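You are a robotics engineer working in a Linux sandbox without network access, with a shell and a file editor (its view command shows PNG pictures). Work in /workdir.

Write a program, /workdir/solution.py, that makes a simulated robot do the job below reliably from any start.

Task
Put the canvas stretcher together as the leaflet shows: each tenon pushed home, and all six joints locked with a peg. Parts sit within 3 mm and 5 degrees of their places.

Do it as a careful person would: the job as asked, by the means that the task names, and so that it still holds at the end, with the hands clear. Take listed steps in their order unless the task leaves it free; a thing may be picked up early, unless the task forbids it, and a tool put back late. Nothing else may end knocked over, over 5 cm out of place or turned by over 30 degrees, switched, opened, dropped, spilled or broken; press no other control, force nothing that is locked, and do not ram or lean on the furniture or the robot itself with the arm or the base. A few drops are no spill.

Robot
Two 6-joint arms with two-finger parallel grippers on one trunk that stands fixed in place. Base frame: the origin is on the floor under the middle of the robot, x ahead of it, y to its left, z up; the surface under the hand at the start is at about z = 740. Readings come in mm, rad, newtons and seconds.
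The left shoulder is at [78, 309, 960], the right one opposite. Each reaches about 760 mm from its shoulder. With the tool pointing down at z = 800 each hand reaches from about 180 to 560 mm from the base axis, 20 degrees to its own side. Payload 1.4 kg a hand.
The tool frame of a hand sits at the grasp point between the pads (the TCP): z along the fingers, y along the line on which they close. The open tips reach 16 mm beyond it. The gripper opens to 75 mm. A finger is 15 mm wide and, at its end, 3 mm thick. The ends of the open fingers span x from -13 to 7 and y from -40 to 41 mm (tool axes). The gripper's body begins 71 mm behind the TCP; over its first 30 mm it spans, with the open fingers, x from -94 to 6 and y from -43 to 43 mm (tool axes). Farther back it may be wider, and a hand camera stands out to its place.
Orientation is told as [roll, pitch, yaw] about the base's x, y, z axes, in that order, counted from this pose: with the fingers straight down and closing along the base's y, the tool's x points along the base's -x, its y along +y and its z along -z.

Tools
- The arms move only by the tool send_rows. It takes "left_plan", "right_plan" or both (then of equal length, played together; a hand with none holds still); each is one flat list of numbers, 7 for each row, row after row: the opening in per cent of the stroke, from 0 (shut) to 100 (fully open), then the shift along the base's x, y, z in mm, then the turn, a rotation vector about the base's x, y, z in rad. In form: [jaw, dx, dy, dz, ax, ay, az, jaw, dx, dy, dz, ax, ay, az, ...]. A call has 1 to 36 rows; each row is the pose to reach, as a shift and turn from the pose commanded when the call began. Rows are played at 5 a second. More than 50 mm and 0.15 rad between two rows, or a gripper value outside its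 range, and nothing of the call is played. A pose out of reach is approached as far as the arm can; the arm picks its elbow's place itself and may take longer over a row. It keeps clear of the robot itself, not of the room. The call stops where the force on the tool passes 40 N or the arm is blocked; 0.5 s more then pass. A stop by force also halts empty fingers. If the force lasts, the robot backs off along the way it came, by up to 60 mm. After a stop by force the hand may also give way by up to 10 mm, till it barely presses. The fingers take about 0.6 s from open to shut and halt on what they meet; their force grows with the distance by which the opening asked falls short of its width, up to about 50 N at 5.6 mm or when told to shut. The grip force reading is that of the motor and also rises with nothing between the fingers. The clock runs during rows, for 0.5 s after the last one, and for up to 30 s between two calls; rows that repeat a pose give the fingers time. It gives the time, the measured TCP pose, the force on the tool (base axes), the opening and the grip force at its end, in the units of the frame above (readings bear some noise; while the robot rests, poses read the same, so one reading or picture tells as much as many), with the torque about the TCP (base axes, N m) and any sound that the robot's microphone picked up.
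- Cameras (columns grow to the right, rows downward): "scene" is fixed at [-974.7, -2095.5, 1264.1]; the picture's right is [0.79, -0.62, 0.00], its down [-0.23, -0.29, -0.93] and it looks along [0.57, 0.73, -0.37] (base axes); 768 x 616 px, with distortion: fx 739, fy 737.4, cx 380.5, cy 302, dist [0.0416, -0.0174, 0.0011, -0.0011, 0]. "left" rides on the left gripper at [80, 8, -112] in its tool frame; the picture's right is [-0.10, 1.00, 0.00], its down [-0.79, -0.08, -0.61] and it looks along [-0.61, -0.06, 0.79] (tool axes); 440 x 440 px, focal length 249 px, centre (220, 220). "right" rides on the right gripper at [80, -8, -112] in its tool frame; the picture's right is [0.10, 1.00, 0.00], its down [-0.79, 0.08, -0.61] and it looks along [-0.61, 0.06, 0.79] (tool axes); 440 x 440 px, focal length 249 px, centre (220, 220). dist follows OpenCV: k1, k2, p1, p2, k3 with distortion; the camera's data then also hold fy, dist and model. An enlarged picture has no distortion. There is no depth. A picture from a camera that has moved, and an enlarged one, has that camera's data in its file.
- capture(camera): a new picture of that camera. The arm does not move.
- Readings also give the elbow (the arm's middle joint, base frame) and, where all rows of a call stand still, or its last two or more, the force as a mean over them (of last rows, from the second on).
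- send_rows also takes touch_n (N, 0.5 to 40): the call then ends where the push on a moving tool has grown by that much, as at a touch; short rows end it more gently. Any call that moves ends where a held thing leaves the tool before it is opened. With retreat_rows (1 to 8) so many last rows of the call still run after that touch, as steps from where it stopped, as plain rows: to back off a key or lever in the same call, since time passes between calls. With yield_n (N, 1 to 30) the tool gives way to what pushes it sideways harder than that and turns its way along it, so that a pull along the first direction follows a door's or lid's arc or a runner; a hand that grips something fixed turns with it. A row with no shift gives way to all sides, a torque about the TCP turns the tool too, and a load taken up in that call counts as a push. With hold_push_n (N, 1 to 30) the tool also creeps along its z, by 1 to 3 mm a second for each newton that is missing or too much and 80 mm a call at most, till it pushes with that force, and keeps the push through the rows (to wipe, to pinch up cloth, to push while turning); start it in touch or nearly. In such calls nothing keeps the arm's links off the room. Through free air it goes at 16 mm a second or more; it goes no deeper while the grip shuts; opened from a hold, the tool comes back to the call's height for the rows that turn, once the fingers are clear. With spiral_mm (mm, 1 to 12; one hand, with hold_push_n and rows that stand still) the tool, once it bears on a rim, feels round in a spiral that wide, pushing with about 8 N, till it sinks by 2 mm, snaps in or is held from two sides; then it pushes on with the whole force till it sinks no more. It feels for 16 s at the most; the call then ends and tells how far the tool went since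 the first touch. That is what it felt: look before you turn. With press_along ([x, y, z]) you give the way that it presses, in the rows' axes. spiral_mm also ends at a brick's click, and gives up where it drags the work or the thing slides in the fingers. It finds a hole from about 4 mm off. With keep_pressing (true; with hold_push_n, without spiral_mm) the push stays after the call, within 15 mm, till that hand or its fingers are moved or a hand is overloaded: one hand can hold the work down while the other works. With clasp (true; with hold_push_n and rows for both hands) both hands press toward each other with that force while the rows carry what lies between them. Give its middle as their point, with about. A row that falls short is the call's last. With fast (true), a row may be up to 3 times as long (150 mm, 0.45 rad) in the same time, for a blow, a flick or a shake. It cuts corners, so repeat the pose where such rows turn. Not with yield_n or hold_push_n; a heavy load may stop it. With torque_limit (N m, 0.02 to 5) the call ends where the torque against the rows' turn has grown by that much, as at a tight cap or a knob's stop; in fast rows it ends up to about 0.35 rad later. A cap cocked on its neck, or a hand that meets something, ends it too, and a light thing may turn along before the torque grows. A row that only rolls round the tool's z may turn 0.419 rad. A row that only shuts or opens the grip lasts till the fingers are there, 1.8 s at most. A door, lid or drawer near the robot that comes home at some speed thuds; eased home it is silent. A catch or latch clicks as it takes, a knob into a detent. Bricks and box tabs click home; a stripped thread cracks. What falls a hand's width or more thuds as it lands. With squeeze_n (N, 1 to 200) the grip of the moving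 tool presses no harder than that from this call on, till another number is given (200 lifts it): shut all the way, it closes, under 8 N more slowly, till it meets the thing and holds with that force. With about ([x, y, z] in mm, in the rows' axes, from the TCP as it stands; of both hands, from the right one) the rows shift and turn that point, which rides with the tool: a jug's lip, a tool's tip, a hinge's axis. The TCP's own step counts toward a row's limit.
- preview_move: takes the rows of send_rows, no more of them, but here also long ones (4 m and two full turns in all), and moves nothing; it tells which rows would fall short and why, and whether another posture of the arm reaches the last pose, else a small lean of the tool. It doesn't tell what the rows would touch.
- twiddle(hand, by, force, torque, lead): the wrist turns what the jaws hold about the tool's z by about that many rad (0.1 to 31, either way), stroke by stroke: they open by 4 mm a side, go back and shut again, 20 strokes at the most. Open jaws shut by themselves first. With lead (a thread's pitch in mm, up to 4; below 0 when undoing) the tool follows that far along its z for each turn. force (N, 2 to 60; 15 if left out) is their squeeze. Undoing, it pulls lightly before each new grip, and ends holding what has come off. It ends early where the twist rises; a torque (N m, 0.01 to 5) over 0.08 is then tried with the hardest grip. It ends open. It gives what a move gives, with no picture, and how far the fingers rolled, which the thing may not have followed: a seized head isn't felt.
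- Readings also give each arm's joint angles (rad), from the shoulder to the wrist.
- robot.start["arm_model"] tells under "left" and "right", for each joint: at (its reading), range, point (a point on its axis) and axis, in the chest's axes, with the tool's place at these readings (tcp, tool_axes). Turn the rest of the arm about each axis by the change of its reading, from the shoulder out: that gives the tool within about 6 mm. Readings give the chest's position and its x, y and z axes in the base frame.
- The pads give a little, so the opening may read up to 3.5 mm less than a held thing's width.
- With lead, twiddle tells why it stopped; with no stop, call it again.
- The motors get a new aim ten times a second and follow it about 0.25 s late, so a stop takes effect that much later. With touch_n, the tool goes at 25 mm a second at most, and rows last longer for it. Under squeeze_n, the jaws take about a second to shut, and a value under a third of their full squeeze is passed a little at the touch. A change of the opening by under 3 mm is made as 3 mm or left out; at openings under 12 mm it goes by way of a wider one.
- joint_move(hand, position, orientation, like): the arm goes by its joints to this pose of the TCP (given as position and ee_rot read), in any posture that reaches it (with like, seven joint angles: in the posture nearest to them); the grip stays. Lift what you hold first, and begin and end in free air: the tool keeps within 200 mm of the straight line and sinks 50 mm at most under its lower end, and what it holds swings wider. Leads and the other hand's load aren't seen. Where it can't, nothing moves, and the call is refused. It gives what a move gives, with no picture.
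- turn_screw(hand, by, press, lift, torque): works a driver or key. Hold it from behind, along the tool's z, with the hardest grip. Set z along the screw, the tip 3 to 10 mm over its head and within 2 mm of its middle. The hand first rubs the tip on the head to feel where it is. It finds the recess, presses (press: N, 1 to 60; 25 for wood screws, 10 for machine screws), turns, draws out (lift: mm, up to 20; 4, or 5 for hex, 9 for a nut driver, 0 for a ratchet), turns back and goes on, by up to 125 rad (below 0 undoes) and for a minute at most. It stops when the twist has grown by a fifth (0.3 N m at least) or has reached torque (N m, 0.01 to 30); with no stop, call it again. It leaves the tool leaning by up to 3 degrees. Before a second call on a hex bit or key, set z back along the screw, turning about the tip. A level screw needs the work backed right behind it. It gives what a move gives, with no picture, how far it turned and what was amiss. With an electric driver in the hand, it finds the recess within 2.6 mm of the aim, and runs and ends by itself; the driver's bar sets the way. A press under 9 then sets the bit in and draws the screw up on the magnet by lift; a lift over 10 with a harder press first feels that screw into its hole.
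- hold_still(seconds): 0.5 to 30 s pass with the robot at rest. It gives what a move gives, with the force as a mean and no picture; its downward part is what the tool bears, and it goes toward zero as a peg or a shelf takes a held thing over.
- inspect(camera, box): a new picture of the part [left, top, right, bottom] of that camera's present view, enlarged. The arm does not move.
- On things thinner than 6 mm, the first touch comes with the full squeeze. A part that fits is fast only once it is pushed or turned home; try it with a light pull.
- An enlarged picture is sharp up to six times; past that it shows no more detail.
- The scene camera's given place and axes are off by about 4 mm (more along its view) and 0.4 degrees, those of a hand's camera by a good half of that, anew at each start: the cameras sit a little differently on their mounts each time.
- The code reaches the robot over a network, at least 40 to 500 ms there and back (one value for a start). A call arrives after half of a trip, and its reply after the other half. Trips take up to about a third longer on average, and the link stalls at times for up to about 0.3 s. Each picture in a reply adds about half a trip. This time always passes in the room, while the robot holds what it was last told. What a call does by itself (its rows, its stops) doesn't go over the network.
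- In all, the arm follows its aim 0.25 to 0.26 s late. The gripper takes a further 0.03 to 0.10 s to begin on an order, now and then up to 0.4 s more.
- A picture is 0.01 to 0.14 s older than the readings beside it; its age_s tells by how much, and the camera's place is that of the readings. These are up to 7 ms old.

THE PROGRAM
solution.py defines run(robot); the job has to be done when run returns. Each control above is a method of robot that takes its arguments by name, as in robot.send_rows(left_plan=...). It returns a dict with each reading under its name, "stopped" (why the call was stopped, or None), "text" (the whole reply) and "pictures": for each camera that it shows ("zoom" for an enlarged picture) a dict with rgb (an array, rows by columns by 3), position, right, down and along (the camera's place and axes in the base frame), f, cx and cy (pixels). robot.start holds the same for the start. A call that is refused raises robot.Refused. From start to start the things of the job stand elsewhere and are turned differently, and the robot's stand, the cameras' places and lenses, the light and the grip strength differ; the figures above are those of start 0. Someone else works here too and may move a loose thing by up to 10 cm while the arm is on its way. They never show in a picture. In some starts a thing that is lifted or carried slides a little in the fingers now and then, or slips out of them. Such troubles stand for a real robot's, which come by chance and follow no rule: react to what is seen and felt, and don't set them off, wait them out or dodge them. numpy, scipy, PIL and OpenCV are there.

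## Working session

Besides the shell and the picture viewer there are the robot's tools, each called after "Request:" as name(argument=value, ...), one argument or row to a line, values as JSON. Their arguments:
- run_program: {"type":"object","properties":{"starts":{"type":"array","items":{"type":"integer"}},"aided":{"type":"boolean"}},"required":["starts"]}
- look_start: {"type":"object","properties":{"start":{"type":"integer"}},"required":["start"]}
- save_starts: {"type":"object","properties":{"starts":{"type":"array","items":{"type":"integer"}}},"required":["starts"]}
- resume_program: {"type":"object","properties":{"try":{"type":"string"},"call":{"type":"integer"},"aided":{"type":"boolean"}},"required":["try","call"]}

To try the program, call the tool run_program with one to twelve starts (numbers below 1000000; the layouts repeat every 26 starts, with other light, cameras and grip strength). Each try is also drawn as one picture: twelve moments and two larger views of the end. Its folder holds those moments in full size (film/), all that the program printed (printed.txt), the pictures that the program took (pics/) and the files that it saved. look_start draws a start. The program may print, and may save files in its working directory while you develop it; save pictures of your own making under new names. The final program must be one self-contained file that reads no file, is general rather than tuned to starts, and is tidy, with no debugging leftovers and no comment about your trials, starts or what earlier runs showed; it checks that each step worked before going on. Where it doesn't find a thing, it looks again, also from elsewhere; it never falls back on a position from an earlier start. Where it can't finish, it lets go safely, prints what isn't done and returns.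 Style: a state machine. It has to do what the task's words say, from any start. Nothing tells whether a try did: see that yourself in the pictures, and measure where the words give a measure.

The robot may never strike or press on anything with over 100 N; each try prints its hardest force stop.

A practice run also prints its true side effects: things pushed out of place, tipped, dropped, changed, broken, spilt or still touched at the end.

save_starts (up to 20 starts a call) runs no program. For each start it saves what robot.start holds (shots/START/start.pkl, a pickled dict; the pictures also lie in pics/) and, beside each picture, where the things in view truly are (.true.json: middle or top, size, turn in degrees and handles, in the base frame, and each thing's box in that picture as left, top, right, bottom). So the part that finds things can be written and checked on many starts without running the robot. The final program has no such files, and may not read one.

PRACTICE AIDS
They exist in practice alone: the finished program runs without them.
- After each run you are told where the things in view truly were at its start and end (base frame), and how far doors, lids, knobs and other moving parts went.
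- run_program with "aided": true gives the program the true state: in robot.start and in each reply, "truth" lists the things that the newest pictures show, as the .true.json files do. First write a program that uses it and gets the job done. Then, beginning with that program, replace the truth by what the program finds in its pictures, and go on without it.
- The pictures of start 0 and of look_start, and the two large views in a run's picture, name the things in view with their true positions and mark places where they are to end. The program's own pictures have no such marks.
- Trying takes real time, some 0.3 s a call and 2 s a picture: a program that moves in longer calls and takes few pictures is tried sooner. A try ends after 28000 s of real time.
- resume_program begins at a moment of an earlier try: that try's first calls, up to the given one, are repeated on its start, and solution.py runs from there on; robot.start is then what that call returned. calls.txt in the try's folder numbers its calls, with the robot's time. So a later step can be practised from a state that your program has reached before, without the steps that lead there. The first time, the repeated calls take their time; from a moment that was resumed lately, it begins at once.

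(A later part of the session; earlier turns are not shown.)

Request:
run_program(
  starts=[2,4],
)

```text
start 2: the program ran to its end; ended at 1195 s after 532 calls; force stops 0; side effects: none; picture: runs/022_start2/film.png
truly, at the start (base frame, mm): long stretcher bar middle [449.0, 45.0, 761.0], turned -91.0 degrees; long stretcher bar middle [568.0, 298.0, 761.0], turned 179.0 degrees; short stretcher bar middle [561.0, -182.0, 761.0], turned -91.0 degrees; short stretcher bar middle [559.0, -267.0, 761.0], turned -91.0 degrees; narrow cross brace middle [569.0, 388.0, 761.0], turned -91.0 degrees; locking peg middle [433.0, -345.0, 768.0], turned -91.0 degrees; locking peg middle [483.0, -345.0, 768.0], turned -91.0 degrees; locking peg middle [533.0, -346.0, 768.0], turned -91.0 degrees; locking peg middle [583.0, -347.0, 768.0], turned -91.0 degrees; locking peg middle [633.0, -348.0, 768.0], turned -91.0 degrees; locking peg middle [683.0, -348.0, 768.0], turned -91.0 degrees
truly, at the end (base frame, mm): long stretcher bar middle [522.0, 104.0, 761.0], turned 179.0 degrees; long stretcher bar middle [568.0, 298.0, 761.0], turned 179.0 degrees; short stretcher bar middle [651.0, 2.0, 761.0], turned -1.0 degrees; short stretcher bar middle [391.0, 7.0, 761.0], turned 179.0 degrees; narrow cross brace middle [520.0, 4.0, 761.0], turned 179.0 degrees; locking peg middle [392.0, 104.0, 768.0], turned 172.0 degrees; locking peg middle [522.0, 102.0, 768.0], turned 171.0 degrees; locking peg middle [652.0, 100.0, 768.0], turned -170.0 degrees; locking peg middle [583.0, -347.0, 768.0], turned -91.0 degrees; locking peg middle [633.0, -348.0, 768.0], turned -91.0 degrees; locking peg middle [683.0, -348.0, 768.0], turned -91.0 degrees
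y br5[522.0 -14.7 761.0 | 0.0 0.0 -1.7] [574.0 -5.3 761.0 | -0.0 0.0 178.3]
== call 438 t 931 move br5+6[522.0 -14.7 761.0 | 0.0 0.0 -1.7] left hold [-42.5 0.0 10.5 | 180.0 22.0 180.0] -> [516.1 -0.1 761.0 | 0.0 0.0 -91.7]
     take br5 left [-42.5 0.0 10.5 | 180.0 22.0 180.0]
  211 L take<carry<move br5:82/0.99(19/1.0)
  212 L take br5:68/0.98(13/1.0)
  213 L take br5:56/1.00(8/1.0)
  214 L take<carry<move br5:28/0.98(8/1.0)
     gap 27.0 in hand [-42.3 -2.4 9.0 | -179.9 21.8 179.7]
  215 L check_hold<carry<move L1:143/0.77(0/0.0) br5:20/0.88(2/0.0)
  216 L check_hold<carry<move br5:26/0.69(7/0.0)
  217 L set_down<move br5:26/0.65(7/0.0)
  218 L set_down<move 
== call 457 t 971 choose L1[518.5 101.7 761.0 | 0.0 -0.0 177.5] gaps 1.0 0.8 0.9 pegs 0.0 -0.0 -0.0
== call 457 t 971 lay br5[515.9 1.0 761.0 | -0.0 0.0 -91.6] [574.4 -5.3 761.0 | -0.0 0.0 178.3]
== call 457 t 971 move br5+6[515.9 1.0 761.0 | -0.0 0.0 -91.6] right hold [-27.4 0.0 10.5 | 180.0 40.0 -0.0] -> [574.4 -5.3 761.0 | -0.0 0.0 178.3]
     take br5 right [-27.4 0.0 10.5 | 180.0 40.0 -0.0]
  219 R take<carry<move br5:60/1.00(0/0.0)
  220 R take br5:69/1.00(0/0.0)
  221 R take br5:70/0.95(0/0.0) p7:12/0.78(5/1.0)
  222 R take<carry<move br5:62/0.90(6/1.0) p7:13/0.79(5/1.0)
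     gap 27.0 in hand [-27.0 1.7 10.9 | 179.9 39.8 0.5]
   SORTED OUT, lost: ['L1', 's3', 's4', 'br5', 'p6', 'p7', 'p8']
  223 R check_hold<carry<move bd0:68/0.57(56/0.5) L2:39/0.64(3/0.0)
Setback: the brace is not where it was
== call 468 t 1002 recover
  224 R recover 
  225 L recover 
== call 475 t 1012 choose L1[514.4 102.6 761.0 | -0.0 0.0 177.8] gaps 6.5 3.6 1.2 pegs -0.0 0.0 0.0
== call 475 t 1012 survey
  226 R survey 
  227 R survey p7:10/0.49(3/0.0)
   SORTED OUT, lost: ['s3', 's4', 'br5']
  228 R survey bd0:106/0.68(94/0.6) p7:8/0.77(2/0.6)
  229 L survey 
  230 L survey bd0:104/0.78(104/0.8)
  231 L survey bd0:131/0.70(112/0.6)
  232 R survey 
  233 R survey 
  234 R survey 
  235 L survey 
  236 L survey 
  237 L survey 
Setback: not found: short bar
== call 502 t 1106 recover
  238 R recover 
  239 L recover 
== call 504 t 1106 choose L1[515.8 101.4 761.0 | -0.0 0.0 178.0] gaps 0.7 1.8 0.9 pegs -0.0 0.0 0.0
== call 504 t 1106 survey
  240 R survey 
  241 R survey 
  242 R survey bd0:107/0.68(94/0.6)
  243 L survey 
  244 L survey bd0:108/0.79(108/0.8)
  245 L survey bd0:131/0.70(111/0.6)
  246 R survey 
  247 R survey 
  248 R survey 
  249 L survey 
  250 L survey 
  251 L survey 
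Setback: not found: short bar

start 4: the program ran to its end; ended at 453 s after 205 calls; force stops 0; side effects: none; picture: runs/022_start4/film.png
truly, at the start (base frame, mm): long stretcher bar middle [451.0, 84.0, 761.0], turned -92.0 degrees; long stretcher bar middle [575.0, 335.0, 761.0], turned 178.0 degrees; short stretcher bar middle [559.0, -145.0, 761.0], turned -92.0 degrees; short stretcher bar middle [556.0, -230.0, 761.0], turned -92.0 degrees; narrow cross brace middle [578.0, 425.0, 761.0], turned -92.0 degrees
truly, at the end (base frame, mm): long stretcher bar middle [448.0, -130.0, 761.0], turned -110.0 degrees; long stretcher bar middle [572.0, 323.0, 761.0], turned 178.0 degrees; short stretcher bar middle [588.0, -45.0, 761.0], turned 69.0 degrees; short stretcher bar middle [558.0, -268.0, 761.0], turned -80.0 degrees; narrow cross brace middle [575.0, 413.0, 761.0], turned -92.0 degrees; locking peg middle [426.0, -317.0, 768.0], turned -92.0 degrees; locking peg middle [476.0, -319.0, 768.0], turned -92.0 degrees; locking peg middle [676.0, -325.0, 768.0], turned -92.0 degrees; stretcher work board middle [564.0, 68.0, 755.0], turned -92.0 degrees
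ost: ['L1', 's4', 'p9', 'p11']
  55 R survey bd0:161/0.23(86/0.4) p6:11/0.00(1/0.0) p7:10/0.00(2/0.0) p8:9/0.00(2/0.0)
   SORTED OUT, lost: ['s4', 'p9', 'p11']
  56 R survey bd0:171/0.75(110/0.8) p10:10/0.04(3/0.0)
  57 R survey 
  58 L survey 
  59 L survey 
  60 L survey 
   TEXT time: 297.8 left_position: [488.3, 3.6, 812.5] left_ee_rot: [0.012, -0.164, -0.454] left_ft_force: [4.7, -3.3, -2.6] left_moment: [-0.02, 0.04, 0.04] left_finger_gap: 75.0 left_finger_force: 0.1 left_
  61 R survey 
   TEXT time: 304.7 left_position: [487.6, 3.9, 810.9] left_ee_rot: [0.012, -0.16, -0.454] left_ft_force: [-1.8, 0.5, 0.0] left_moment: [-0.03, 0.02, 0.06] left_finger_gap: 75.0 left_finger_force: 0.1 left_jo
  62 R survey p10:11/0.07(3/0.0)
  63 R survey 
   TEXT time: 314.2 left_position: [490.6, 2.3, 813.5] left_ee_rot: [0.011, -0.169, -0.452] left_ft_force: [-2.2, 1.1, 0.3] left_moment: [0.04, -0.03, -0.01] left_finger_gap: 75.0 left_finger_force: 0.2 left_
  64 L survey 
   TEXT time: 315.8 left_position: [489.5, 2.1, 809.7] left_ee_rot: [0.012, -0.162, -0.459] left_ft_force: [1.4, -0.1, -0.7] left_moment: [0.03, 0.02, 0.01] left_finger_gap: 75.0 left_finger_force: 0.0 left_j
  65 L survey 
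   TEXT time: 317.6 left_position: [488.2, 2.1, 809.6] left_ee_rot: [0.014, -0.159, -0.464] left_ft_force: [-1.9, 2.8, 0.5] left_moment: [0.0, -0.01, 0.01] left_finger_gap: 75.0 left_finger_force: 0.1 left_jo
  66 L survey 
Setback: not found: peg, peg
== call 144 t 318 recover
   TEXT time: 319.2 left_position: [489.5, -0.3, 812.2] left_ee_rot: [0.012, -0.171, -0.466] left_ft_force: [-1.1, 1.6, 0.9] left_moment: [0.0, -0.01, -0.02] left_finger_gap: 75.0 left_finger_force: 0.2 left_
  67 R recover 
  68 L recover 
== call 147 t 319 choose L1[452.0 -124.1 761.0 | 0.0 -0.0 -110.0] gaps 2.7 - - pegs - - -
== call 147 t 319 survey
  69 R survey 
  70 R survey 
  71 R survey 
  72 L survey 
  73 L survey 
  74 L survey 
  75 R survey p10:9/0.05(2/0.0)
  76 R survey p10:11/0.04(3/0.0)
  77 R survey 
  78 L survey 
  79 L survey 
  80 L survey 
Setback: not found: peg, peg
== call 175 t 387 recover
  81 R recover 
  82 L recover 
== call 177 t 387 choose L1[451.3 -125.8 761.0 | 0.0 -0.0 -110.1] gaps 2.6 - - pegs - - -
== call 177 t 387 survey
  83 R survey 
  84 R survey 
  85 R survey 
  86 L survey 
  87 L survey 
  88 L survey 
  89 R survey p10:9/0.05(2/0.0)
  90 R survey p10:11/0.07(3/0.0)
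  91 R survey 
  92 L survey 
  93 L survey 
  94 L survey 
Setback: not found: peg, peg
```

```bash
cd /workdir; grep "==\|seam\|Setb\|STOP\|servo f\|lost: \['" runs/022_start2/printed.txt | cut -c1-150 | sed -n '5,50p'; grep -A32 "lock L1.* 2$" runs/022_start2/printed.txt | cut -c1-170 | head -24
```

```text
== call 33 t 89 choose
== call 33 t 89 fit L1[427.7 1.4 761.0 | 0.0 0.0 -90.5] 0
== call 33 t 89 move s4+0[552.4 -175.8 761.0 | 0.0 0.0 -0.6] right hold [0.0 0.0 10.5 | 180.0 28.0 180.0] -> [514.5 9.4 761.0 | -0.0 -0.0 89.5]
== call 53 t 136 choose
== call 53 t 136 fit L1[427.3 1.0 761.0 | 0.0 -0.0 -90.7] 0
  46 L measure_seam<join<fit L1:63/0.98(41/1.0) s4:73/1.00(14/1.0) rel [-128.2 100.9 0.0 | -0.0 0.0 -91.1] F [ 0.9 -0.8 -0.7]
      seam 20.0 0.30000000000000004 [-0.79  0.34] believed 0.9
== call 100 t 230 choose L1[428.0 -1.9 761.0 | -0.0 -0.0 -91.4] gaps 0.3 - - pegs - - -
== call 100 t 230 fit L1[428.0 -1.9 761.0 | -0.0 -0.0 -91.4] 2
  70 R measure_seam<join<fit L1:75/1.00(46/1.0) s3:67/1.00(20/1.0) rel [130.3 100.9 -0.0 | 0.0 0.0 90.0] F [1.  0.6 0.5]
      seam 19.8 0.0 [-0.16  0.13] believed 0.9
== call 147 t 320 choose L1[426.9 -7.3 761.0 | 0.0 -0.0 -91.4] gaps 0.9 - -0.0 pegs - - -
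== call 147 t 320 fit L1[426.9 -7.3 761.0 | 0.0 -0.0 -91.4] 1
  108 L measure_seam<join<fit L1:61/1.00(30/1.0) br5:73/1.00(14/1.0) rel [0.0 103.5 -0.0 | -0.0 -0.0 -90.2] F [ 2.1 -1.6 -0.3]
      seam 20.0 2.8000000000000003 [-0.59  0.2 ] believed 3.5
== call 215 t 453 choose L1[419.7 -12.7 761.0 | 0.0 -0.0 -92.1] gaps 7.3 2.8 7.2 pegs - - -
== call 215 t 453 fit L1[419.7 -12.7 761.0 | 0.0 -0.0 -92.1] 2
  125 R measure_seam<join<fit L1:55/1.00(46/1.0) s3:46/1.00(0/1.0) rel [129.8 100.7 -0.0 | 0.0 0.0 90.1] F [-0.6  0.3 -1.2]
      seam 19.9 0.0 [-0.14  0.12] believed 0.7
== call 250 t 522 choose L1[419.5 -13.0 761.0 | 0.0 -0.0 -92.0] gaps 7.7 4.3 -0.0 pegs - - -
== call 250 t 522 lock L1[419.5 -13.0 761.0 | 0.0 -0.0 -92.0] 2
== call 279 t 578 choose L1[418.8 -14.4 761.0 | 0.0 0.0 -92.2] gaps 7.0 3.6 0.5 pegs - - -0.1
== call 279 t 578 fit L1[418.8 -14.4 761.0 | 0.0 0.0 -92.2] 1
  155 R measure_seam<join<fit L1:63/0.98(30/1.0) br5:58/1.00(10/1.0) rel [-0.2 100.8 -0.0 | 0.0 -0.0 -90.1] F [ 0.3  0.  -0.6]
      seam 19.8 0.0 [-0.12  0.12] believed 0.8
== call 313 t 645 choose L1[419.9 -11.8 761.0 | 0.0 0.0 -92.4] gaps 6.7 -0.0 -0.0 pegs - - -0.2
== call 313 t 645 lock L1[419.9 -11.8 761.0 | 0.0 0.0 -92.4] 1
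== call 340 t 700 choose L1[419.1 -13.3 761.0 | 0.0 0.0 -92.4] gaps 6.6 0.2 1.0 pegs - -1.0 -0.4
== call 340 t 700 fit L1[419.1 -13.3 761.0 | 0.0 0.0 -92.4] 0
  184 L measure_seam<join<fit L1:56/1.00(46/1.0) s4:47/0.98(0/0.0) rel [-130.1 100.4 -0.0 | 0.0 -0.0 -90.1] F [ 1.6 -0.3 -0.8]
      seam 19.8 0.0 [-0.19  0.14] believed 0.4
== call 375 t 769 choose L1[418.6 -12.3 761.0 | 0.0 0.0 -92.3] gaps 0.0 0.6 1.1 pegs - -1.0 -0.4
== call 375 t 769 lock L1[418.6 -12.3 761.0 | 0.0 0.0 -92.3] 0
== call 404 t 829 choose L1[418.3 -13.2 761.0 | 0.0 -0.0 -91.8] gaps 0.8 1.5 1.2 pegs -0.0 -1.0 -0.4
== call 404 t 829 lay br5[519.7 -17.6 761.0 | -0.0 0.0 177.5] [573.1 -5.6 761.0 | 0.0 -0.0 -1.8]
== call 404 t 829 move br5+6[519.7 -17.6 761.0 | -0.0 0.0 177.5] left hold [43.0 0.0 10.5 | 180.0 22.0 -0.0] -> [515.3 0.2 761.0 | -0.0 -0.0 88.2]
   SORTED OUT, lost: ['L1', 's3', 's4', 'br5', 'p6', 'p7', 'p8']
Setback: the brace is not where it was
== call 417 t 864 recover
== call 424 t 877 choose L1[419.4 -12.5 761.0 | 0.0 0.0 -92.2] gaps 3.1 1.1 2.4 pegs 0.0 0.0 0.0
== call 424 t 877 survey
== call 438 t 931 choose L1[420.9 -11.6 761.0 | -0.0 0.0 -92.4] gaps 1.6 1.1 1.2 pegs -0.0 0.0 0.0
== call 438 t 931 lay br5[522.0 -14.7 761.0 | 0.0 0.0 -1.7] [574.0 -5.3 761.0 | -0.0 0.0 178.3]
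== call 438 t 931 move br5+6[522.0 -14.7 761.0 | 0.0 0.0 -1.7] left hold [-42.5 0.0 10.5 | 180.0 22.0 180.0] -> [516.1 -0.1 761.0 | 0.0 0.0 -91.7]
== call 457 t 971 choose L1[518.5 101.7 761.0 | 0.0 -0.0 177.5] gaps 1.0 0.8 0.9 pegs 0.0 -0.0 -0.0
== call 457 t 971 lay br5[515.9 1.0 761.0 | -0.0 0.0 -91.6] [574.4 -5.3 761.0 | -0.0 0.0 178.3]
== call 250 t 522 lock L1[419.5 -13.0 761.0 | 0.0 -0.0 -92.0] 2
     take p6 right [-3.2 0.0 21.1 | 180.0 10.0 180.0]
  126 R take<pull_peg<lock p6:13/1.00(3/1.0)
  127 R take p6:14/1.00(4/1.0)
  128 R take p6:15/1.00(5/1.0)
  129 R take<pull_peg<lock 
     gap 14.5 in hand [-3.1 -1.3 22.5 | -179.7 10.2 179.9]
  130 R check_hold<pull_peg<lock p6:8/1.00(2/1.0)
  131 R check_hold<bring_peg<lock p6:9/1.00(2/1.0)
  132 R insert_peg<lock L1:124/1.00(30/1.0) p6:8/1.00(2/1.0) rel [129.9 1.0 41.8 | -0.0 0.1 92.3] F [-0.8 -0.1  0.5]
  133 R watch<insert_peg L1:107/1.00(42/1.0) p6:18/1.00(5/1.0) rel [129.7 3.0 32.3 | -0.1 -0.3 92.0] F [-0.6 -0.9 -0.1]
  134 R watch<insert_peg L1:103/1.00(38/1.0) p6:18/0.92(5/1.0) rel [130.2 1.2 31.7 | -0.0 0.1 91.8] F [ 0.2 -0.6 -0.6]
  135 R watch<insert_peg<lock L1:77/1.00(20/1.0) p6:13/1.00(0/0.0) rel [130.1 2.5 12.1 | 0.2 0.0 92.1] F [ 0.7  0.5 -0.5]
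  136 R watch<insert_peg<lock L1:75/1.00(19/1.0) p6:13/1.00(0/0.0) rel [130.1 1.9 8.5 | -0.1 0.2 92.3] F [-1.2 -0.2  3.1]
  137 R insert_peg<lock L1:115/1.00(20/1.0) p6:13/1.00(3/1.0) rel [129.7 2.0 9.2 | -0.0 0.0 92.2] F [-0.3 -0.7  0.2]
  138 R insert_peg<lock L1:68/1.00(21/1.0) p6:36/1.00(14/1.0) rel [129.7 2.0 8.9 | -0.0 0.0 92.2] F [-0.3 -0.7  0.2]
== call 279 t 578 choose L1[418.8 -14.4 761.0 | 0.0 0.0 -92.2] gaps 7.0 3.6 0.5 pegs - - -0.1
== call 279 t 578 fit L1[418.8 -14.4 761.0 | 0.0 0.0 -92.2] 1
     take br5 right [0.0 0.0 10.5 | 180.0 22.0 -0.0]
  139 R take<fit br5:96/1.00(12/1.0)
  140 R take br5:115/1.00(27/1.0)
  141 R take br5:109/0.99(26/1.0)
  142 R take<fit br5:82/0.99(26/1.0)
     gap 27.0 in hand [-0.7 1.4 13.1 | 179.8 21.9 -1.2]
```

```bash
cd /workdir; grep -B14 -A10 -m1 "STOP\|TEXT" runs/022_start4/printed.txt | cut -c1-230; grep -c TEXT runs/022_start4/printed.txt; ls runs/022_start4/film; sed -n '95,112p' runs/022_start4/calls.txt | tr '\n' ';'
```

```text
  34 R watch<join<fit L1:92/0.89(18/1.0) L2:45/0.87(6/0.1) s4:62/0.91(24/1.0) rel [-127.9 137.8 12.6 | 0.7 -0.7 -89.0] F [ 1.5  2.5 -1.6]
  35 L watch<join<fit s4:80/0.93(29/0.8) rel [-127.9 137.7 12.6 | 0.7 -0.6 -89.0] F [-0.6  0.4 -1.6]
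  36 R watch<join L1:85/0.98(18/1.0) L2:34/0.81(6/0.1) s4:62/0.91(20/1.0) rel [-131.4 139.8 1.7 | -0.0 0.0 -90.1] F [ 0.2  0.2 -0.1]
  37 L watch<join s4:81/0.95(29/0.9) rel [-131.2 139.7 1.8 | 0.1 0.1 -90.2] F [-0.6  0.5 -0.9]
  38 R watch<join L1:92/0.98(18/1.0) L2:32/0.85(5/0.2) s4:61/0.92(20/1.0) rel [-129.3 138.7 2.4 | 0.0 -0.1 -89.9] F [ 0.2  0.3 -0.7]
  39 L watch<join s4:81/0.95(29/0.9) rel [-129.3 138.6 2.4 | 0.1 -0.1 -89.9] F [ 5.3 -2.4 -1.1]
  40 R watch<join<fit L1:85/1.00(18/1.0) L2:14/0.78(3/0.0) s4:51/0.96(11/1.0) rel [-130.1 122.1 -1.1 | -0.3 -0.2 -90.1] F [ 0.4 -0.1  1. ]
  41 L watch<join<fit s4:88/0.95(34/0.9) rel [-129.6 122.0 -0.7 | -0.2 -0.1 -90.3] F [ 2.4 -0.5 -1. ]
  42 R watch<join<fit bd0:41/0.62(41/0.6) L1:81/1.00(18/1.0) s4:58/0.89(12/0.8) rel [-129.9 101.8 -0.4 | -0.3 -0.1 -89.6] F [-0.2  0.6 -0.8]
  43 L watch<join<fit s4:36/0.99(14/1.0) rel [-129.8 102.1 -0.3 | -0.3 0.0 -89.6] F [ 1.4 -1.5 -1.2]
  44 R watch<join<fit bd0:45/0.61(45/0.6) L1:80/1.00(18/1.0) s4:60/0.92(12/0.9) rel [-130.6 100.0 -0.0 | 0.2 0.2 -89.5] F [-3.  -1.2  1.3]
  45 L watch<join<fit  rel [-130.6 100.0 -0.0 | 0.2 0.2 -89.5] F [ 2.9 -1.2 -1.2]
  46 R watch<join<fit bd0:44/0.61(44/0.6) L1:80/1.00(18/1.0) s4:59/0.88(12/0.8) rel [-129.4 97.8 0.3 | 0.2 -0.1 -89.2] F [-3.5 -0.6  0.9]
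  47 L watch<join<fit s4:19/1.00(14/1.0) rel [-129.5 98.3 0.5 | 0.2 0.1 -89.3] F [ 3.  -0.2 -0.8]
   TEXT time: 226.4 left_position: [549.7, 117.8, 770.0] left_ee_rot: [-0.042, -0.593, -0.009] left_ft_force: [0.0, -0.5, 0.0] left_moment: [-0.06, -0.06, 0.04] left_finger_gap: 58.0 left_finger_force: 0.0 le
   TEXT time: 227.3 left_position: [549.6, 117.8, 770.0] left_ee_rot: [-0.042, -0.593, -0.009] left_ft_force: [1.2, -0.7, -0.3] left_moment: [-0.04, -0.04, 0.05] left_finger_gap: 58.0 left_finger_force: 0.0 l
  48 L join<fit L1:31/0.86(14/0.7) s4:69/1.00(9/1.0) rel [-130.8 99.8 -0.0 | 0.0 0.0 -89.3] F [ 1.2 -0.7 -0.3]
  49 L measure_seam<join<fit s4:15/1.00(0/0.0) rel [-130.6 99.9 -0.0 | 0.0 0.0 -89.4] F [ 1.2 -0.7 -0.3]
      seam 19.7 0.0 [-0.11  0.16] believed -0.1
== call 105 t 227 choose L1[441.0 -1.3 761.0 | -0.0 0.0 -93.2] gaps -0.0 - - pegs - - -
== call 105 t 227 fit L1[441.0 -1.3 761.0 | -0.0 0.0 -93.2] 2
     take s3 right [0.0 0.0 10.5 | 180.0 22.0 180.0]
   TEXT time: 235.2 left_position: [370.6, 380.9, 843.7] left_ee_rot: [0.005, -0.147, -0.005] left_ft_force: [1.6, 0.3, -0.6] left_moment: [0.03, -0.01, 0.03] left_finger_gap: 58.0 left_finger_force: 0.0 left
   SORTED OUT, lost: ['L1', 's4']
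  50 R take<carry<fit 
9
00_0s.png
01_30s.png
02_68s.png
03_89s.png
04_117s.png
05_139s.png
06_178s.png
07_213s.png
08_266s.png
09_313s.png
10_392s.png
11_453s.png
95 216.1 s send_rows;96 216.4 s capture;97 217.0 s capture;98 220.2 s send_rows;99 222.0 s send_rows;100 223.1 s send_rows;101 224.6 s send_rows;102 226.4 s send_rows;103 227.3 s send_rows;104 227.6 s capture;105 228.2 s inspect;106 232.8 s send_rows;107 235.2 s send_rows;108 237.1 s send_rows;109 237.4 s capture;110 242.2 s send_rows;111 242.5 s capture;112 250.0 s send_rows;
```

```bash
cd /workdir; wc -l dev/*.py; cat dev/build.sh; cat dev/p1_geom.py dev/p2_vision.py
```

```text
    26 dev/base.py
    38 dev/calib.py
    26 dev/dbg.py
     8 dev/ed.py
    85 dev/hooks.py
    34 dev/kin.py
    15 dev/mont.py
    44 dev/off1.py
    43 dev/off2.py
     7 dev/ov.py
   139 dev/p1_geom.py
   267 dev/p2_vision.py
   206 dev/p3_world.py
   161 dev/p4_arm.py
   192 dev/p5_plan.py
   297 dev/p6_skills.py
   152 dev/p7_job.py
   128 dev/vis0.py
    24 dev/x1.py
    12 dev/x2.py
    37 dev/x3.py
    14 dev/x4.py
    14 dev/xh.py
  1969 total
#!/bin/bash
cd /workdir; cat dev/p[1-9]_*.py "$@" > solution.py; python3 -m py_compile solution.py
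"""Puts a canvas stretcher together with two soft arms and their hand cameras.

Models of the board, the bars and the pegs are fitted to the edges in each picture; the same fit tells how far the arms
truly are from their readings. A state machine (Job) goes through the leaflet's steps. Lengths are in mm.
"""
from collections import namedtuple
from functools import partial
from itertools import combinations, product

import cv2
import numpy as np
from scipy.linalg import block_diag
from scipy.spatial import cKDTree
from scipy.spatial.transform import Rotation


class Setback(Exception):
    """A step did not work out."""


# ---------------------------------------------------------------- poses

UP = np.array([0.0, 0.0, 1.0])
TOOL_DOWN = np.diag([-1.0, 1.0, -1.0])


def turn(vector):
    return cv2.Rodrigues(np.asarray(vector, float))[0]


def pose(rotation, place=(0, 0, 0)):
    T = np.eye(4)
    T[:3, :3], T[:3, 3] = rotation, place
    return T


def flat(x=0.0, y=0.0, z=0.0, yaw=0.0):
    """A level pose; yaw is in degrees."""
    return pose(turn(UP * np.radians(yaw)), (x, y, z))


def yaw_of(T):
    return np.degrees(np.arctan2(T[1, 0], T[0, 0]))


def inverse(T):
    return pose(T[:3, :3].T, -T[:3, :3].T @ T[:3, 3])


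def apply(T, points):
    return np.asarray(points, float) @ T[:3, :3].T + T[:3, 3]


def nudged(T, step):
    """T shifted by step[:3] and turned about its own origin by step[3:], both in the outer axes."""
    return pose(turn(step[3:]) @ T[:3, :3], T[:3, 3] + step[:3])


def shifted(T, shift):
    return pose(T[:3, :3], T[:3, 3] + shift)


def step_between(a, b):
    return np.r_[b[:3, 3] - a[:3, 3], Rotation.from_matrix(b[:3, :3] @ a[:3, :3].T).as_rotvec()]


def distance(a, b, arm=100.0):
    """How far two poses are apart, a turn counting as the way of a point at that arm."""
    step = step_between(a, b)
    return np.linalg.norm(step[:3]) + arm * np.linalg.norm(step[3:])


def line(a, b, pace=30.0):
    """Poses from a to b, at most pace apart."""
    step = step_between(a, b)
    n = int(max(1, np.ceil(np.linalg.norm(step[:3]) / pace), np.ceil(np.linalg.norm(step[3:]) / 0.1)))
    return [nudged(a, step * (i + 1) / n) for i in range(n)]


def hand_pose(place, yaw, tilt, lean=0.0):
    """Yaw turns the hand about the vertical, tilt points it away from its camera, lean to its left (degrees)."""
    return pose(Rotation.from_euler("ZXY", [yaw, lean, -tilt], degrees=True).as_matrix() @ TOOL_DOWN, place)


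def lever(offset):
    """Maps a small step of a body at one point to its step at a point lying offset farther on."""
    M = np.eye(6)
    M[:3, 3:] = np.cross(offset, np.eye(3))
    return M


def both_axes(R):
    return np.kron(np.eye(2), R)


class Chain:
    """Kinematics of an arm: a turn about the vertical, three joints that pitch, a wrist that swings and rolls."""

    AXES = np.eye(3)[[2, 1, 1, 1, 0, 2]]
    LINKS = np.array([(20, 0, 0), (0, 0, 264), (-60, 0, 245), (0, 0, 73.6), (0, 0, 0), (44, 0, 166.6)])
    LOW = np.array([-2.5, -1.53, 0.65, -1.53, -1.53, -2.05])        # the elbow keeps well away from straight
    HIGH = np.array([2.5, 2.05, 3.05, 1.53, 1.53, 2.05])

    def __init__(self, start, side):
        points = np.array(start["arm_model"][side]["point"])
        self.base = np.r_[points[0, :2], points[1, 2]] + start["chest position"]

    def forward(self, q):
        """The tool's pose and the Jacobian."""
        R, place, points, axes = np.eye(3), self.base, [], []
        for axis, angle, link in zip(self.AXES, q, self.LINKS):
            points.append(place)
            axes.append(R @ axis)
            R = R @ turn(axis * angle)
            place = place + R @ link
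        return pose(R, place), np.vstack([np.cross(axes, place - np.array(points)).T, np.transpose(axes)])

    def solve(self, T):
        """The joint angles for a tool pose; out of reach, the arm comes out stretched."""
        wrist = apply(T, -self.LINKS[5]) - self.base
        heading = np.arctan2(wrist[1], wrist[0])
        pitch, swing, roll = Rotation.from_matrix(turn(-UP * heading) @ T[:3, :3]).as_euler("YXZ")
        pitch %= 2 * np.pi
        shoulder, upper, fore, hand = np.linalg.norm(self.LINKS[:4], axis=1)
        out, up = np.hypot(*wrist[:2]) - shoulder - hand * np.sin(pitch), wrist[2] - hand * np.cos(pitch)
        bend = np.arccos(np.clip((out ** 2 + up ** 2 - upper ** 2 - fore ** 2) / (2 * upper * fore), -1, 1))
        lift = np.arctan2(out, up) - np.arctan2(fore * np.sin(bend), upper + fore * np.cos(bend))
        elbow = bend - np.arctan2(self.LINKS[2, 0], self.LINKS[2, 2])
        return np.array([heading, lift, elbow, pitch - lift - elbow, swing, roll])

    def room(self, q):
        return min((q - self.LOW).min(), (self.HIGH - q).min())

    def bent(self, T, change):
        """What becomes of a tool pose when the joint angles change."""
        q = self.solve(T)
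        return self.forward(q + change)[0] @ inverse(self.forward(q)[0]) @ T


# ---------------------------------------------------------------- the kit

BOARD_TOP = 752.0
BOARD_HALF = np.array([160.0, 430.0])
BAR_Z = BOARD_TOP + 9
BAR_TOP = BOARD_TOP + 18
MORTISES = (-130.0, 0.0, 130.0)     # along a long bar's x; they open toward its y
HOME = 100.0                        # from a long bar's middle line to the middle of a member that is pushed home
TENON = 32.0
SHANK = 17.0

BENCH, GREY, RACK, WOOD, PEG = range(5)         # what a ray can meet
WARM, BRIGHT, PLAIN, RED, HOLE = range(5)       # how an edge shows

Block = namedtuple("Block", "stuff middle half")


def ring(radius, z, n):
    angle = 2 * np.pi * np.arange(n) / n
    return np.c_[radius * np.cos(angle), radius * np.sin(angle), np.full(n, float(z))]


class Shape:
    """The blocks and holes of a thing, with points along their edges. A bar lies along its x."""

    def __init__(self, height, blocks, holes=(), bore=4.2, spacing=2.0):
        self.height = height                    # of its origin, where it rests
        self.blocks = [Block(stuff, np.array(middle, float), np.array(half, float)) for stuff, middle, half in blocks]
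        self.holes = np.array(holes, float).reshape(-1, 3)
        self.width = 2 * self.blocks[0].half[1]
        self.opening = self.width + 18          # of the fingers that go to take it
        points, runs = [], []
        for (_, middle, half), a in product(self.blocks, range(3)):
            n = max(2, round(2 * half[a] / spacing))
            for signs in product((-1.0, 1.0), repeat=2):
                points.append(middle + np.insert(np.tile(signs, (n, 1)), a, (2 * np.arange(n) + 1) / n - 1, 1) * half)
                runs.append(np.tile(np.eye(3)[a] * 2 * half[a] / n, (n, 1)))
        straight = sum(map(len, points))
        for middle in self.holes:
            points.append(middle + ring(bore, 0, 20))
            runs.append(np.cross(UP * np.pi / 10, ring(bore, 0, 20)))
        self.points, self.runs = np.vstack(points), np.vstack(runs)
        self.on_hole = np.arange(len(self.points)) >= straight

    def outline(self, picture, T):
        """Edge points, the stretch of edge that each stands for, and which lie on holes."""
        return self.points, self.runs, self.on_hole

    def holds(self, points, margin):
        return np.any([(np.abs(points - middle) < half + margin).all(-1) for _, middle, half in self.blocks], axis=0)


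class PegShape(Shape):
    """A round head on a round shank; the origin lies under the head."""

    HULLS = (np.vstack([ring(7.9, 0.5, 32), ring(7.9, 12.3, 32), ring(6.8, 14.1, 32)]),
             np.vstack([ring(3.8, 0, 24), ring(3.8, 2.2 - SHANK, 24), ring(2.1, -SHANK, 24)]))

    def outline(self, picture, T):
        points, runs = [], []
        for hull in self.HULLS:
            corners = hull[cv2.convexHull(picture.project(apply(T, hull)).astype(np.float32), returnPoints=False).ravel()]
            for a, b in zip(corners, np.roll(corners, -1, 0)):
                n = max(1, int(np.linalg.norm(b - a) / 1.2))
                points += [a + (b - a) * (i + 0.5) / n for i in range(n)]
                runs += [(b - a) / n] * n
        return np.array(points), np.array(runs), np.zeros(len(points), bool)


def member_shape(half_width, half_tenon):
    tenons = [(WOOD, (x, 0, 0), (14.9, half_tenon, 3)) for x in (-94.9, 94.9)]
    tips = [(WOOD, (x, 0, 0), (1, half_tenon - 1, 1.7)) for x in (-110.8, 110.8)]
    return Shape(BAR_Z, [(WOOD, (0, 0, 0), (80, half_width, 9))] + tenons + tips, [(-97.9, 0, 3), (97.9, 0, 3)], 4.55)


SHAPES = {
    "board": Shape(BOARD_TOP, [(GREY, (0, 0, -6), (*BOARD_HALF, 6)), (RACK, (0, -390, 9), (149, 18, 9))],
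                   [(x, -390, 18) for x in range(-125, 126, 50)], spacing=3.5),
    "long bar": Shape(BAR_Z, [(WOOD, (0, 0, 0), (149.9, 20.05, 9))], [(x, 2, 9) for x in MORTISES]),
    "short bar": member_shape(20, 14),
    "brace": member_shape(14.1, 10),
    "peg": PegShape(BAR_TOP, [(PEG, (0, 0, 7), (7.9, 7.9, 7)), (PEG, (0, 0, 0.5 - SHANK / 2), (3.8, 3.8, SHANK / 2 - 0.5))]),
}

# ---------------------------------------------------------------- pictures

MOUNTS = {"left": pose(turn(np.radians([-28.47, -31.33, 91.76])), (79.5, 7.9, -112.0)),
          "right": pose(turn(np.radians([-30.6, -27.7, 81.1])), (79.6, -7.8, -111.7))}
FINGER = np.array([(5.5, 1, 16), (-7, -0.5, 12), (-60, 0, -40), (0, 9, -7), (3, 26, -48), (6, 25, -70),
                   (-60, 20, -70)], float)
HAND_BODY = np.array(list(product((-94, 6), (-50, 50), (-240, -68))), float)
CAMERA_BOX = np.array(list(product((-19, 19), (-19, 19), (-32, 2))), float)


def finger_hulls(gap):
    return [(FINGER + [0, gap / 2, 0]) * [1, sign, 1] for sign in (-1, 1)]


class Picture:
    def __init__(self, data, plain_f, hidden):
        """The hand's own body and the convex pieces in hidden (camera frame) are masked."""
        self.rgb, self.f = data["rgb"], data["f"]
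        self.centre = np.array([data["cx"], data["cy"]]) - 0.5
        self.zoom = self.f / plain_f
        self.size = np.array(self.rgb.shape[1::-1])
        soft = cv2.GaussianBlur(self.rgb.astype(np.float32), (0, 0), 0.7)
        logs = np.log(soft + 14)
        # warmth, redness, brightness, and warmth as a plain difference
        self.channels = np.dstack([logs[..., 0] - logs[..., 2], logs[..., 0] - logs[..., 1],
                                   np.log(soft @ np.float32([0.3, 0.5, 0.2]) + 30), (soft[..., 0] - soft[..., 2]) / 255])
        mask = np.ones(self.rgb.shape[:2], np.uint8)
        mask[max(0, int(self.centre[1] + 0.31 * self.f)):] = 0
        for hull in hidden:
            if hull[:, 2].max() > 10:
                pixels = self.project(np.c_[hull[:, :2], hull[:, 2].clip(10)]).clip(-2e4, 2e4)
                cv2.fillConvexPoly(mask, cv2.convexHull(pixels.astype(np.int32)), 0)
        self.free = cv2.distanceTransform(mask, cv2.DIST_L2, 3) > 2 + 2.5 * self.zoom

    def project(self, points):
        return points[..., :2] / np.maximum(points[..., 2:], 1e-3) * self.f + self.centre

    def rays(self, pixels):
        return np.c_[(pixels - self.centre) / self.f, np.ones(len(pixels))]

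    def shows(self, pixels, margin=3):
        inside = ((pixels > margin) & (pixels < self.size - 1 - margin)).all(-1)
        index = np.where(inside[..., None], pixels, 0).round().astype(int)
        return inside & self.free[index[..., 1], index[..., 0]]

    def sample(self, pixels):
        return cv2.remap(self.channels, pixels.clip(-10, 1e4).astype(np.float32), None, cv2.INTER_LINEAR,
                         borderMode=cv2.BORDER_REPLICATE)


def cast(items, rays):
    """For each ray: depth, index and stuff of the first item (shape, pose) it meets, and whether on a top face."""
    depth, who = np.full(len(rays), 1e5), np.full(len(rays), -1)
    stuff, top = np.full(len(rays), BENCH), np.zeros(len(rays), bool)
    for index, (shape, T) in enumerate(items):
        d, o = rays @ T[:3, :3], inverse(T)[:3, 3]
        d = np.where(np.abs(d) < 1e-9, 1e-9, d).T
        for block in shape.blocks:
            t1, t2 = (block.middle - block.half - o)[:, None] / d, (block.middle + block.half - o)[:, None] / d
            near, far = np.minimum(t1, t2), np.maximum(t1, t2)
            if block.stuff == PEG:
                a = d[0] ** 2 + d[1] ** 2
                b = o[:2] @ d[:2] / a
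                root = np.sqrt(np.maximum(b * b - (o[:2] @ o[:2] - block.half[0] ** 2) / a, 0))
                near[:2], far[:2] = -b - root, -b + root
            enter = near.max(0)
            hit = (enter < far.min(0)) & (enter > 0) & (enter < depth)
            depth[hit], who[hit], top[hit], stuff[hit] = enter[hit], index, (near[2] == enter)[hit], block.stuff
    return depth, who, np.where((stuff == GREY) & ~top, BENCH, stuff), top     # the board's sides are wooden


class Edges:
    """The edge points of the used items (shape, pose in the camera) that a picture should show, and where it does."""

    def __init__(self, picture, items, reach, used):
        columns = []
        for index, (shape, T) in enumerate(items):
            points, runs, on_hole = shape.outline(picture, T)
            seen = apply(T, points)
            keep = (seen[:, 2] > 20) & picture.shows(picture.project(seen)) & used[index]
            columns.append([a[keep] for a in (np.full(len(seen), index), points, seen, runs @ T[:3, :3].T, on_hole,
                                              on_hole | (runs[:, 0] == 0))])
        owner, points, seen, runs, on_hole, across = (np.concatenate(column) for column in zip(*columns))
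        pixels = picture.project(seen)
        along = picture.project(seen + runs / 2) - picture.project(seen - runs / 2)
        length = np.linalg.norm(along, axis=1) + 1e-9
        normal = along[:, ::-1] * [-1, 1] / length[:, None]
        aside = normal * np.maximum(1.2, 0.7 * picture.f / seen[:, 2:])
        depth = cast(items, picture.rays(pixels))[0]
        _, who1, stuff1, top1 = cast(items, picture.rays(pixels + aside))
        _, who2, stuff2, top2 = cast(items, picture.rays(pixels - aside))
        on_peg = np.array([isinstance(shape, PegShape) for shape, _ in items])[owner]
        grey1, grey2 = np.isin(stuff1, (GREY, RACK)), np.isin(stuff2, (GREY, RACK))
        peg1, peg2, wood1, wood2 = stuff1 == PEG, stuff2 == PEG, stuff1 == WOOD, stuff2 == WOOD
        sort, flip, weight = np.full(len(owner), -1), np.zeros(len(owner), bool), np.minimum(1, length / 5)
        for case, name, flipped, share in (
                (grey1 != grey2, WARM, grey1, np.where((wood1 & ~top1) | (wood2 & ~top2), 0.15, 1)),
                (wood1 & wood2 & (top1 != top2) & (np.where(top1, who1, who2) == owner) & (points[:, 2] > 8),
                 BRIGHT, top2, 1),
                (grey1 & grey2 & ((stuff1 != stuff2) | (top1 != top2)) & (points[:, 2] > 1), PLAIN, False, 0.3),
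                ((peg1 != peg2) & ~grey1 & ~grey2, RED, peg2, 1),
                (on_hole & (who1 == who2) & top1 & top2, HOLE, False, 1.5)):
            sort, flip = np.where(case, name, sort), np.where(case, flipped, flip)
            weight = np.where(case, weight * share, weight)
        keep = ((sort >= 0) & (depth > seen[:, 2] - np.where(on_peg, 3, 0.5)) & ((who1 == owner) | (who2 == owner))
                & (on_peg | ~(peg1 | peg2)) & (on_hole == (sort == HOLE)))
        self.owner, self.points, self.sort, self.weight, self.across, self.pixels, self.normal = (
            a[keep] for a in (owner, points, sort, weight, across, pixels, np.where(flip[:, None], -normal, normal)))
        self.found, self.miss = np.zeros(keep.sum(), bool), np.zeros(keep.sum())
        if keep.any():
            self.match(picture, reach)

    def match(self, picture, reach):
        """Moves each point along its normal onto the nearest strong edge of its sort."""
        step = max(0.5, reach / 24)
        span = max(1 if step > 0.9 else 2, round(picture.zoom ** 0.5 / step))
        count = int(np.ceil(reach / step)) + 2 * span
        offsets = np.arange(-count, count + 1) * step
        trace = self.pixels[:, None] + offsets[:, None] * self.normal[:, None]
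        side = self.normal[:, None, ::-1] * [1, -1]
        values = (picture.sample(trace) + picture.sample(trace + side) + picture.sample(trace - side)) / 3
        near, far = values[:, 3 * span:-span] - values[:, span:-3 * span], values[:, 4 * span:] - values[:, :-4 * span]
        sort = self.sort[:, None]
        score = np.select(
            [sort == WARM, sort == PLAIN, sort == RED],
            [(far[..., 0] / 0.25).clip(0, 1) * (near[..., 0] + 3 * near[..., 3]) / 2, 1.5 * np.abs(near[..., 2]),
             (far[..., 1] / 0.1).clip(0, 1) * (2 * near[..., 1] - near[..., 2])], near[..., 2])
        score = score.clip(0) * picture.shows(trace[:, 2 * span:-2 * span], 1)
        offsets, before, here, after = offsets[2 * span + 1:-2 * span - 1], score[:, :-2], score[:, 1:-1], score[:, 2:]
        peak = (here >= before) & (here > after) & (here > 0.06)
        best = np.arange(len(here)), (np.sqrt(here) * peak * np.exp(-0.5 * (offsets / reach) ** 2)).argmax(1)
        bend = np.minimum(before[best] - 2 * here[best] + after[best], -1e-9)
        self.found = peak[best]
        self.miss = (offsets[best[1]] + step * 0.5 * (before[best] - after[best]) / bend) * self.found
        self.pixels = self.pixels + self.miss[:, None] * self.normal


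class TopView:
    """A picture laid onto a level plane over the bench, to search it for footprints."""

    CELL = 3.0
    XS, YS = np.arange(240, 860, CELL), np.arange(-640, 700, CELL)

    def __init__(self, picture, camera, height, items):
        grid = np.stack(np.broadcast_arrays(self.XS[:, None], self.YS[None], height), -1)
        pixels = picture.project(apply(inverse(camera), grid))
        self.shown, self.warmth = picture.shows(pixels), picture.sample(pixels)[..., 0]
        self.on_board = np.zeros_like(self.shown)
        self.on_board[self.shown] = cast(items, picture.rays(pixels[self.shown]))[2] == GREY

    def grey(self):
        """1 where the grey of the board shows, -1 where wood does, else 0."""
        low, high = np.percentile(self.warmth[self.shown], (8, 85))
        return np.where(self.warmth < (low + high) / 2, 1.0, -1.0) * self.shown

    def wood(self):
        """1 where wood shows on the board that no known part accounts for, -1 where the board is bare, else 0."""
        if not self.on_board.any():
            return np.zeros(self.shown.shape)
        return np.where(self.warmth > np.percentile(self.warmth[self.on_board], 30) + 0.25, 1.0, -1.0) * self.on_board

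    def best_places(self, evidence, footprint, yaws, count):
        """Where a footprint (rectangles given by their corners) covers most evidence and has least round it."""
        half = int(np.linalg.norm(footprint[..., :2], axis=-1).max() / self.CELL) + 9
        found = []
        for yaw in yaws:
            inside = np.zeros((2 * half + 1, 2 * half + 1), np.uint8)
            for corners in apply(flat(yaw=yaw), footprint):
                cv2.fillConvexPoly(inside, (corners[:, 1::-1] / self.CELL + half).round().astype(np.int32), 1)
            gap = cv2.distanceTransform(1 - inside, cv2.DIST_L2, 3) * self.CELL
            score = cv2.filter2D(evidence.astype(np.float32), -1, np.float32(inside - 1.0 * ((gap > 6) & (gap < 22))),
                                 borderType=cv2.BORDER_CONSTANT) / inside.sum()
            for _ in range(2):
                i, j = np.unravel_index(score.argmax(), score.shape)
                found.append((score[i, j], flat(self.XS[i], self.YS[j], 0, yaw)))
                cv2.circle(score, (int(j), int(i)), 15, -1, -1)
        places = []
        for score, T in sorted(found, key=lambda item: -item[0]):
            if score > 0.15 and all(distance(T, other) > 40 for other in places):
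                places.append(T)
        return places[:count]
```

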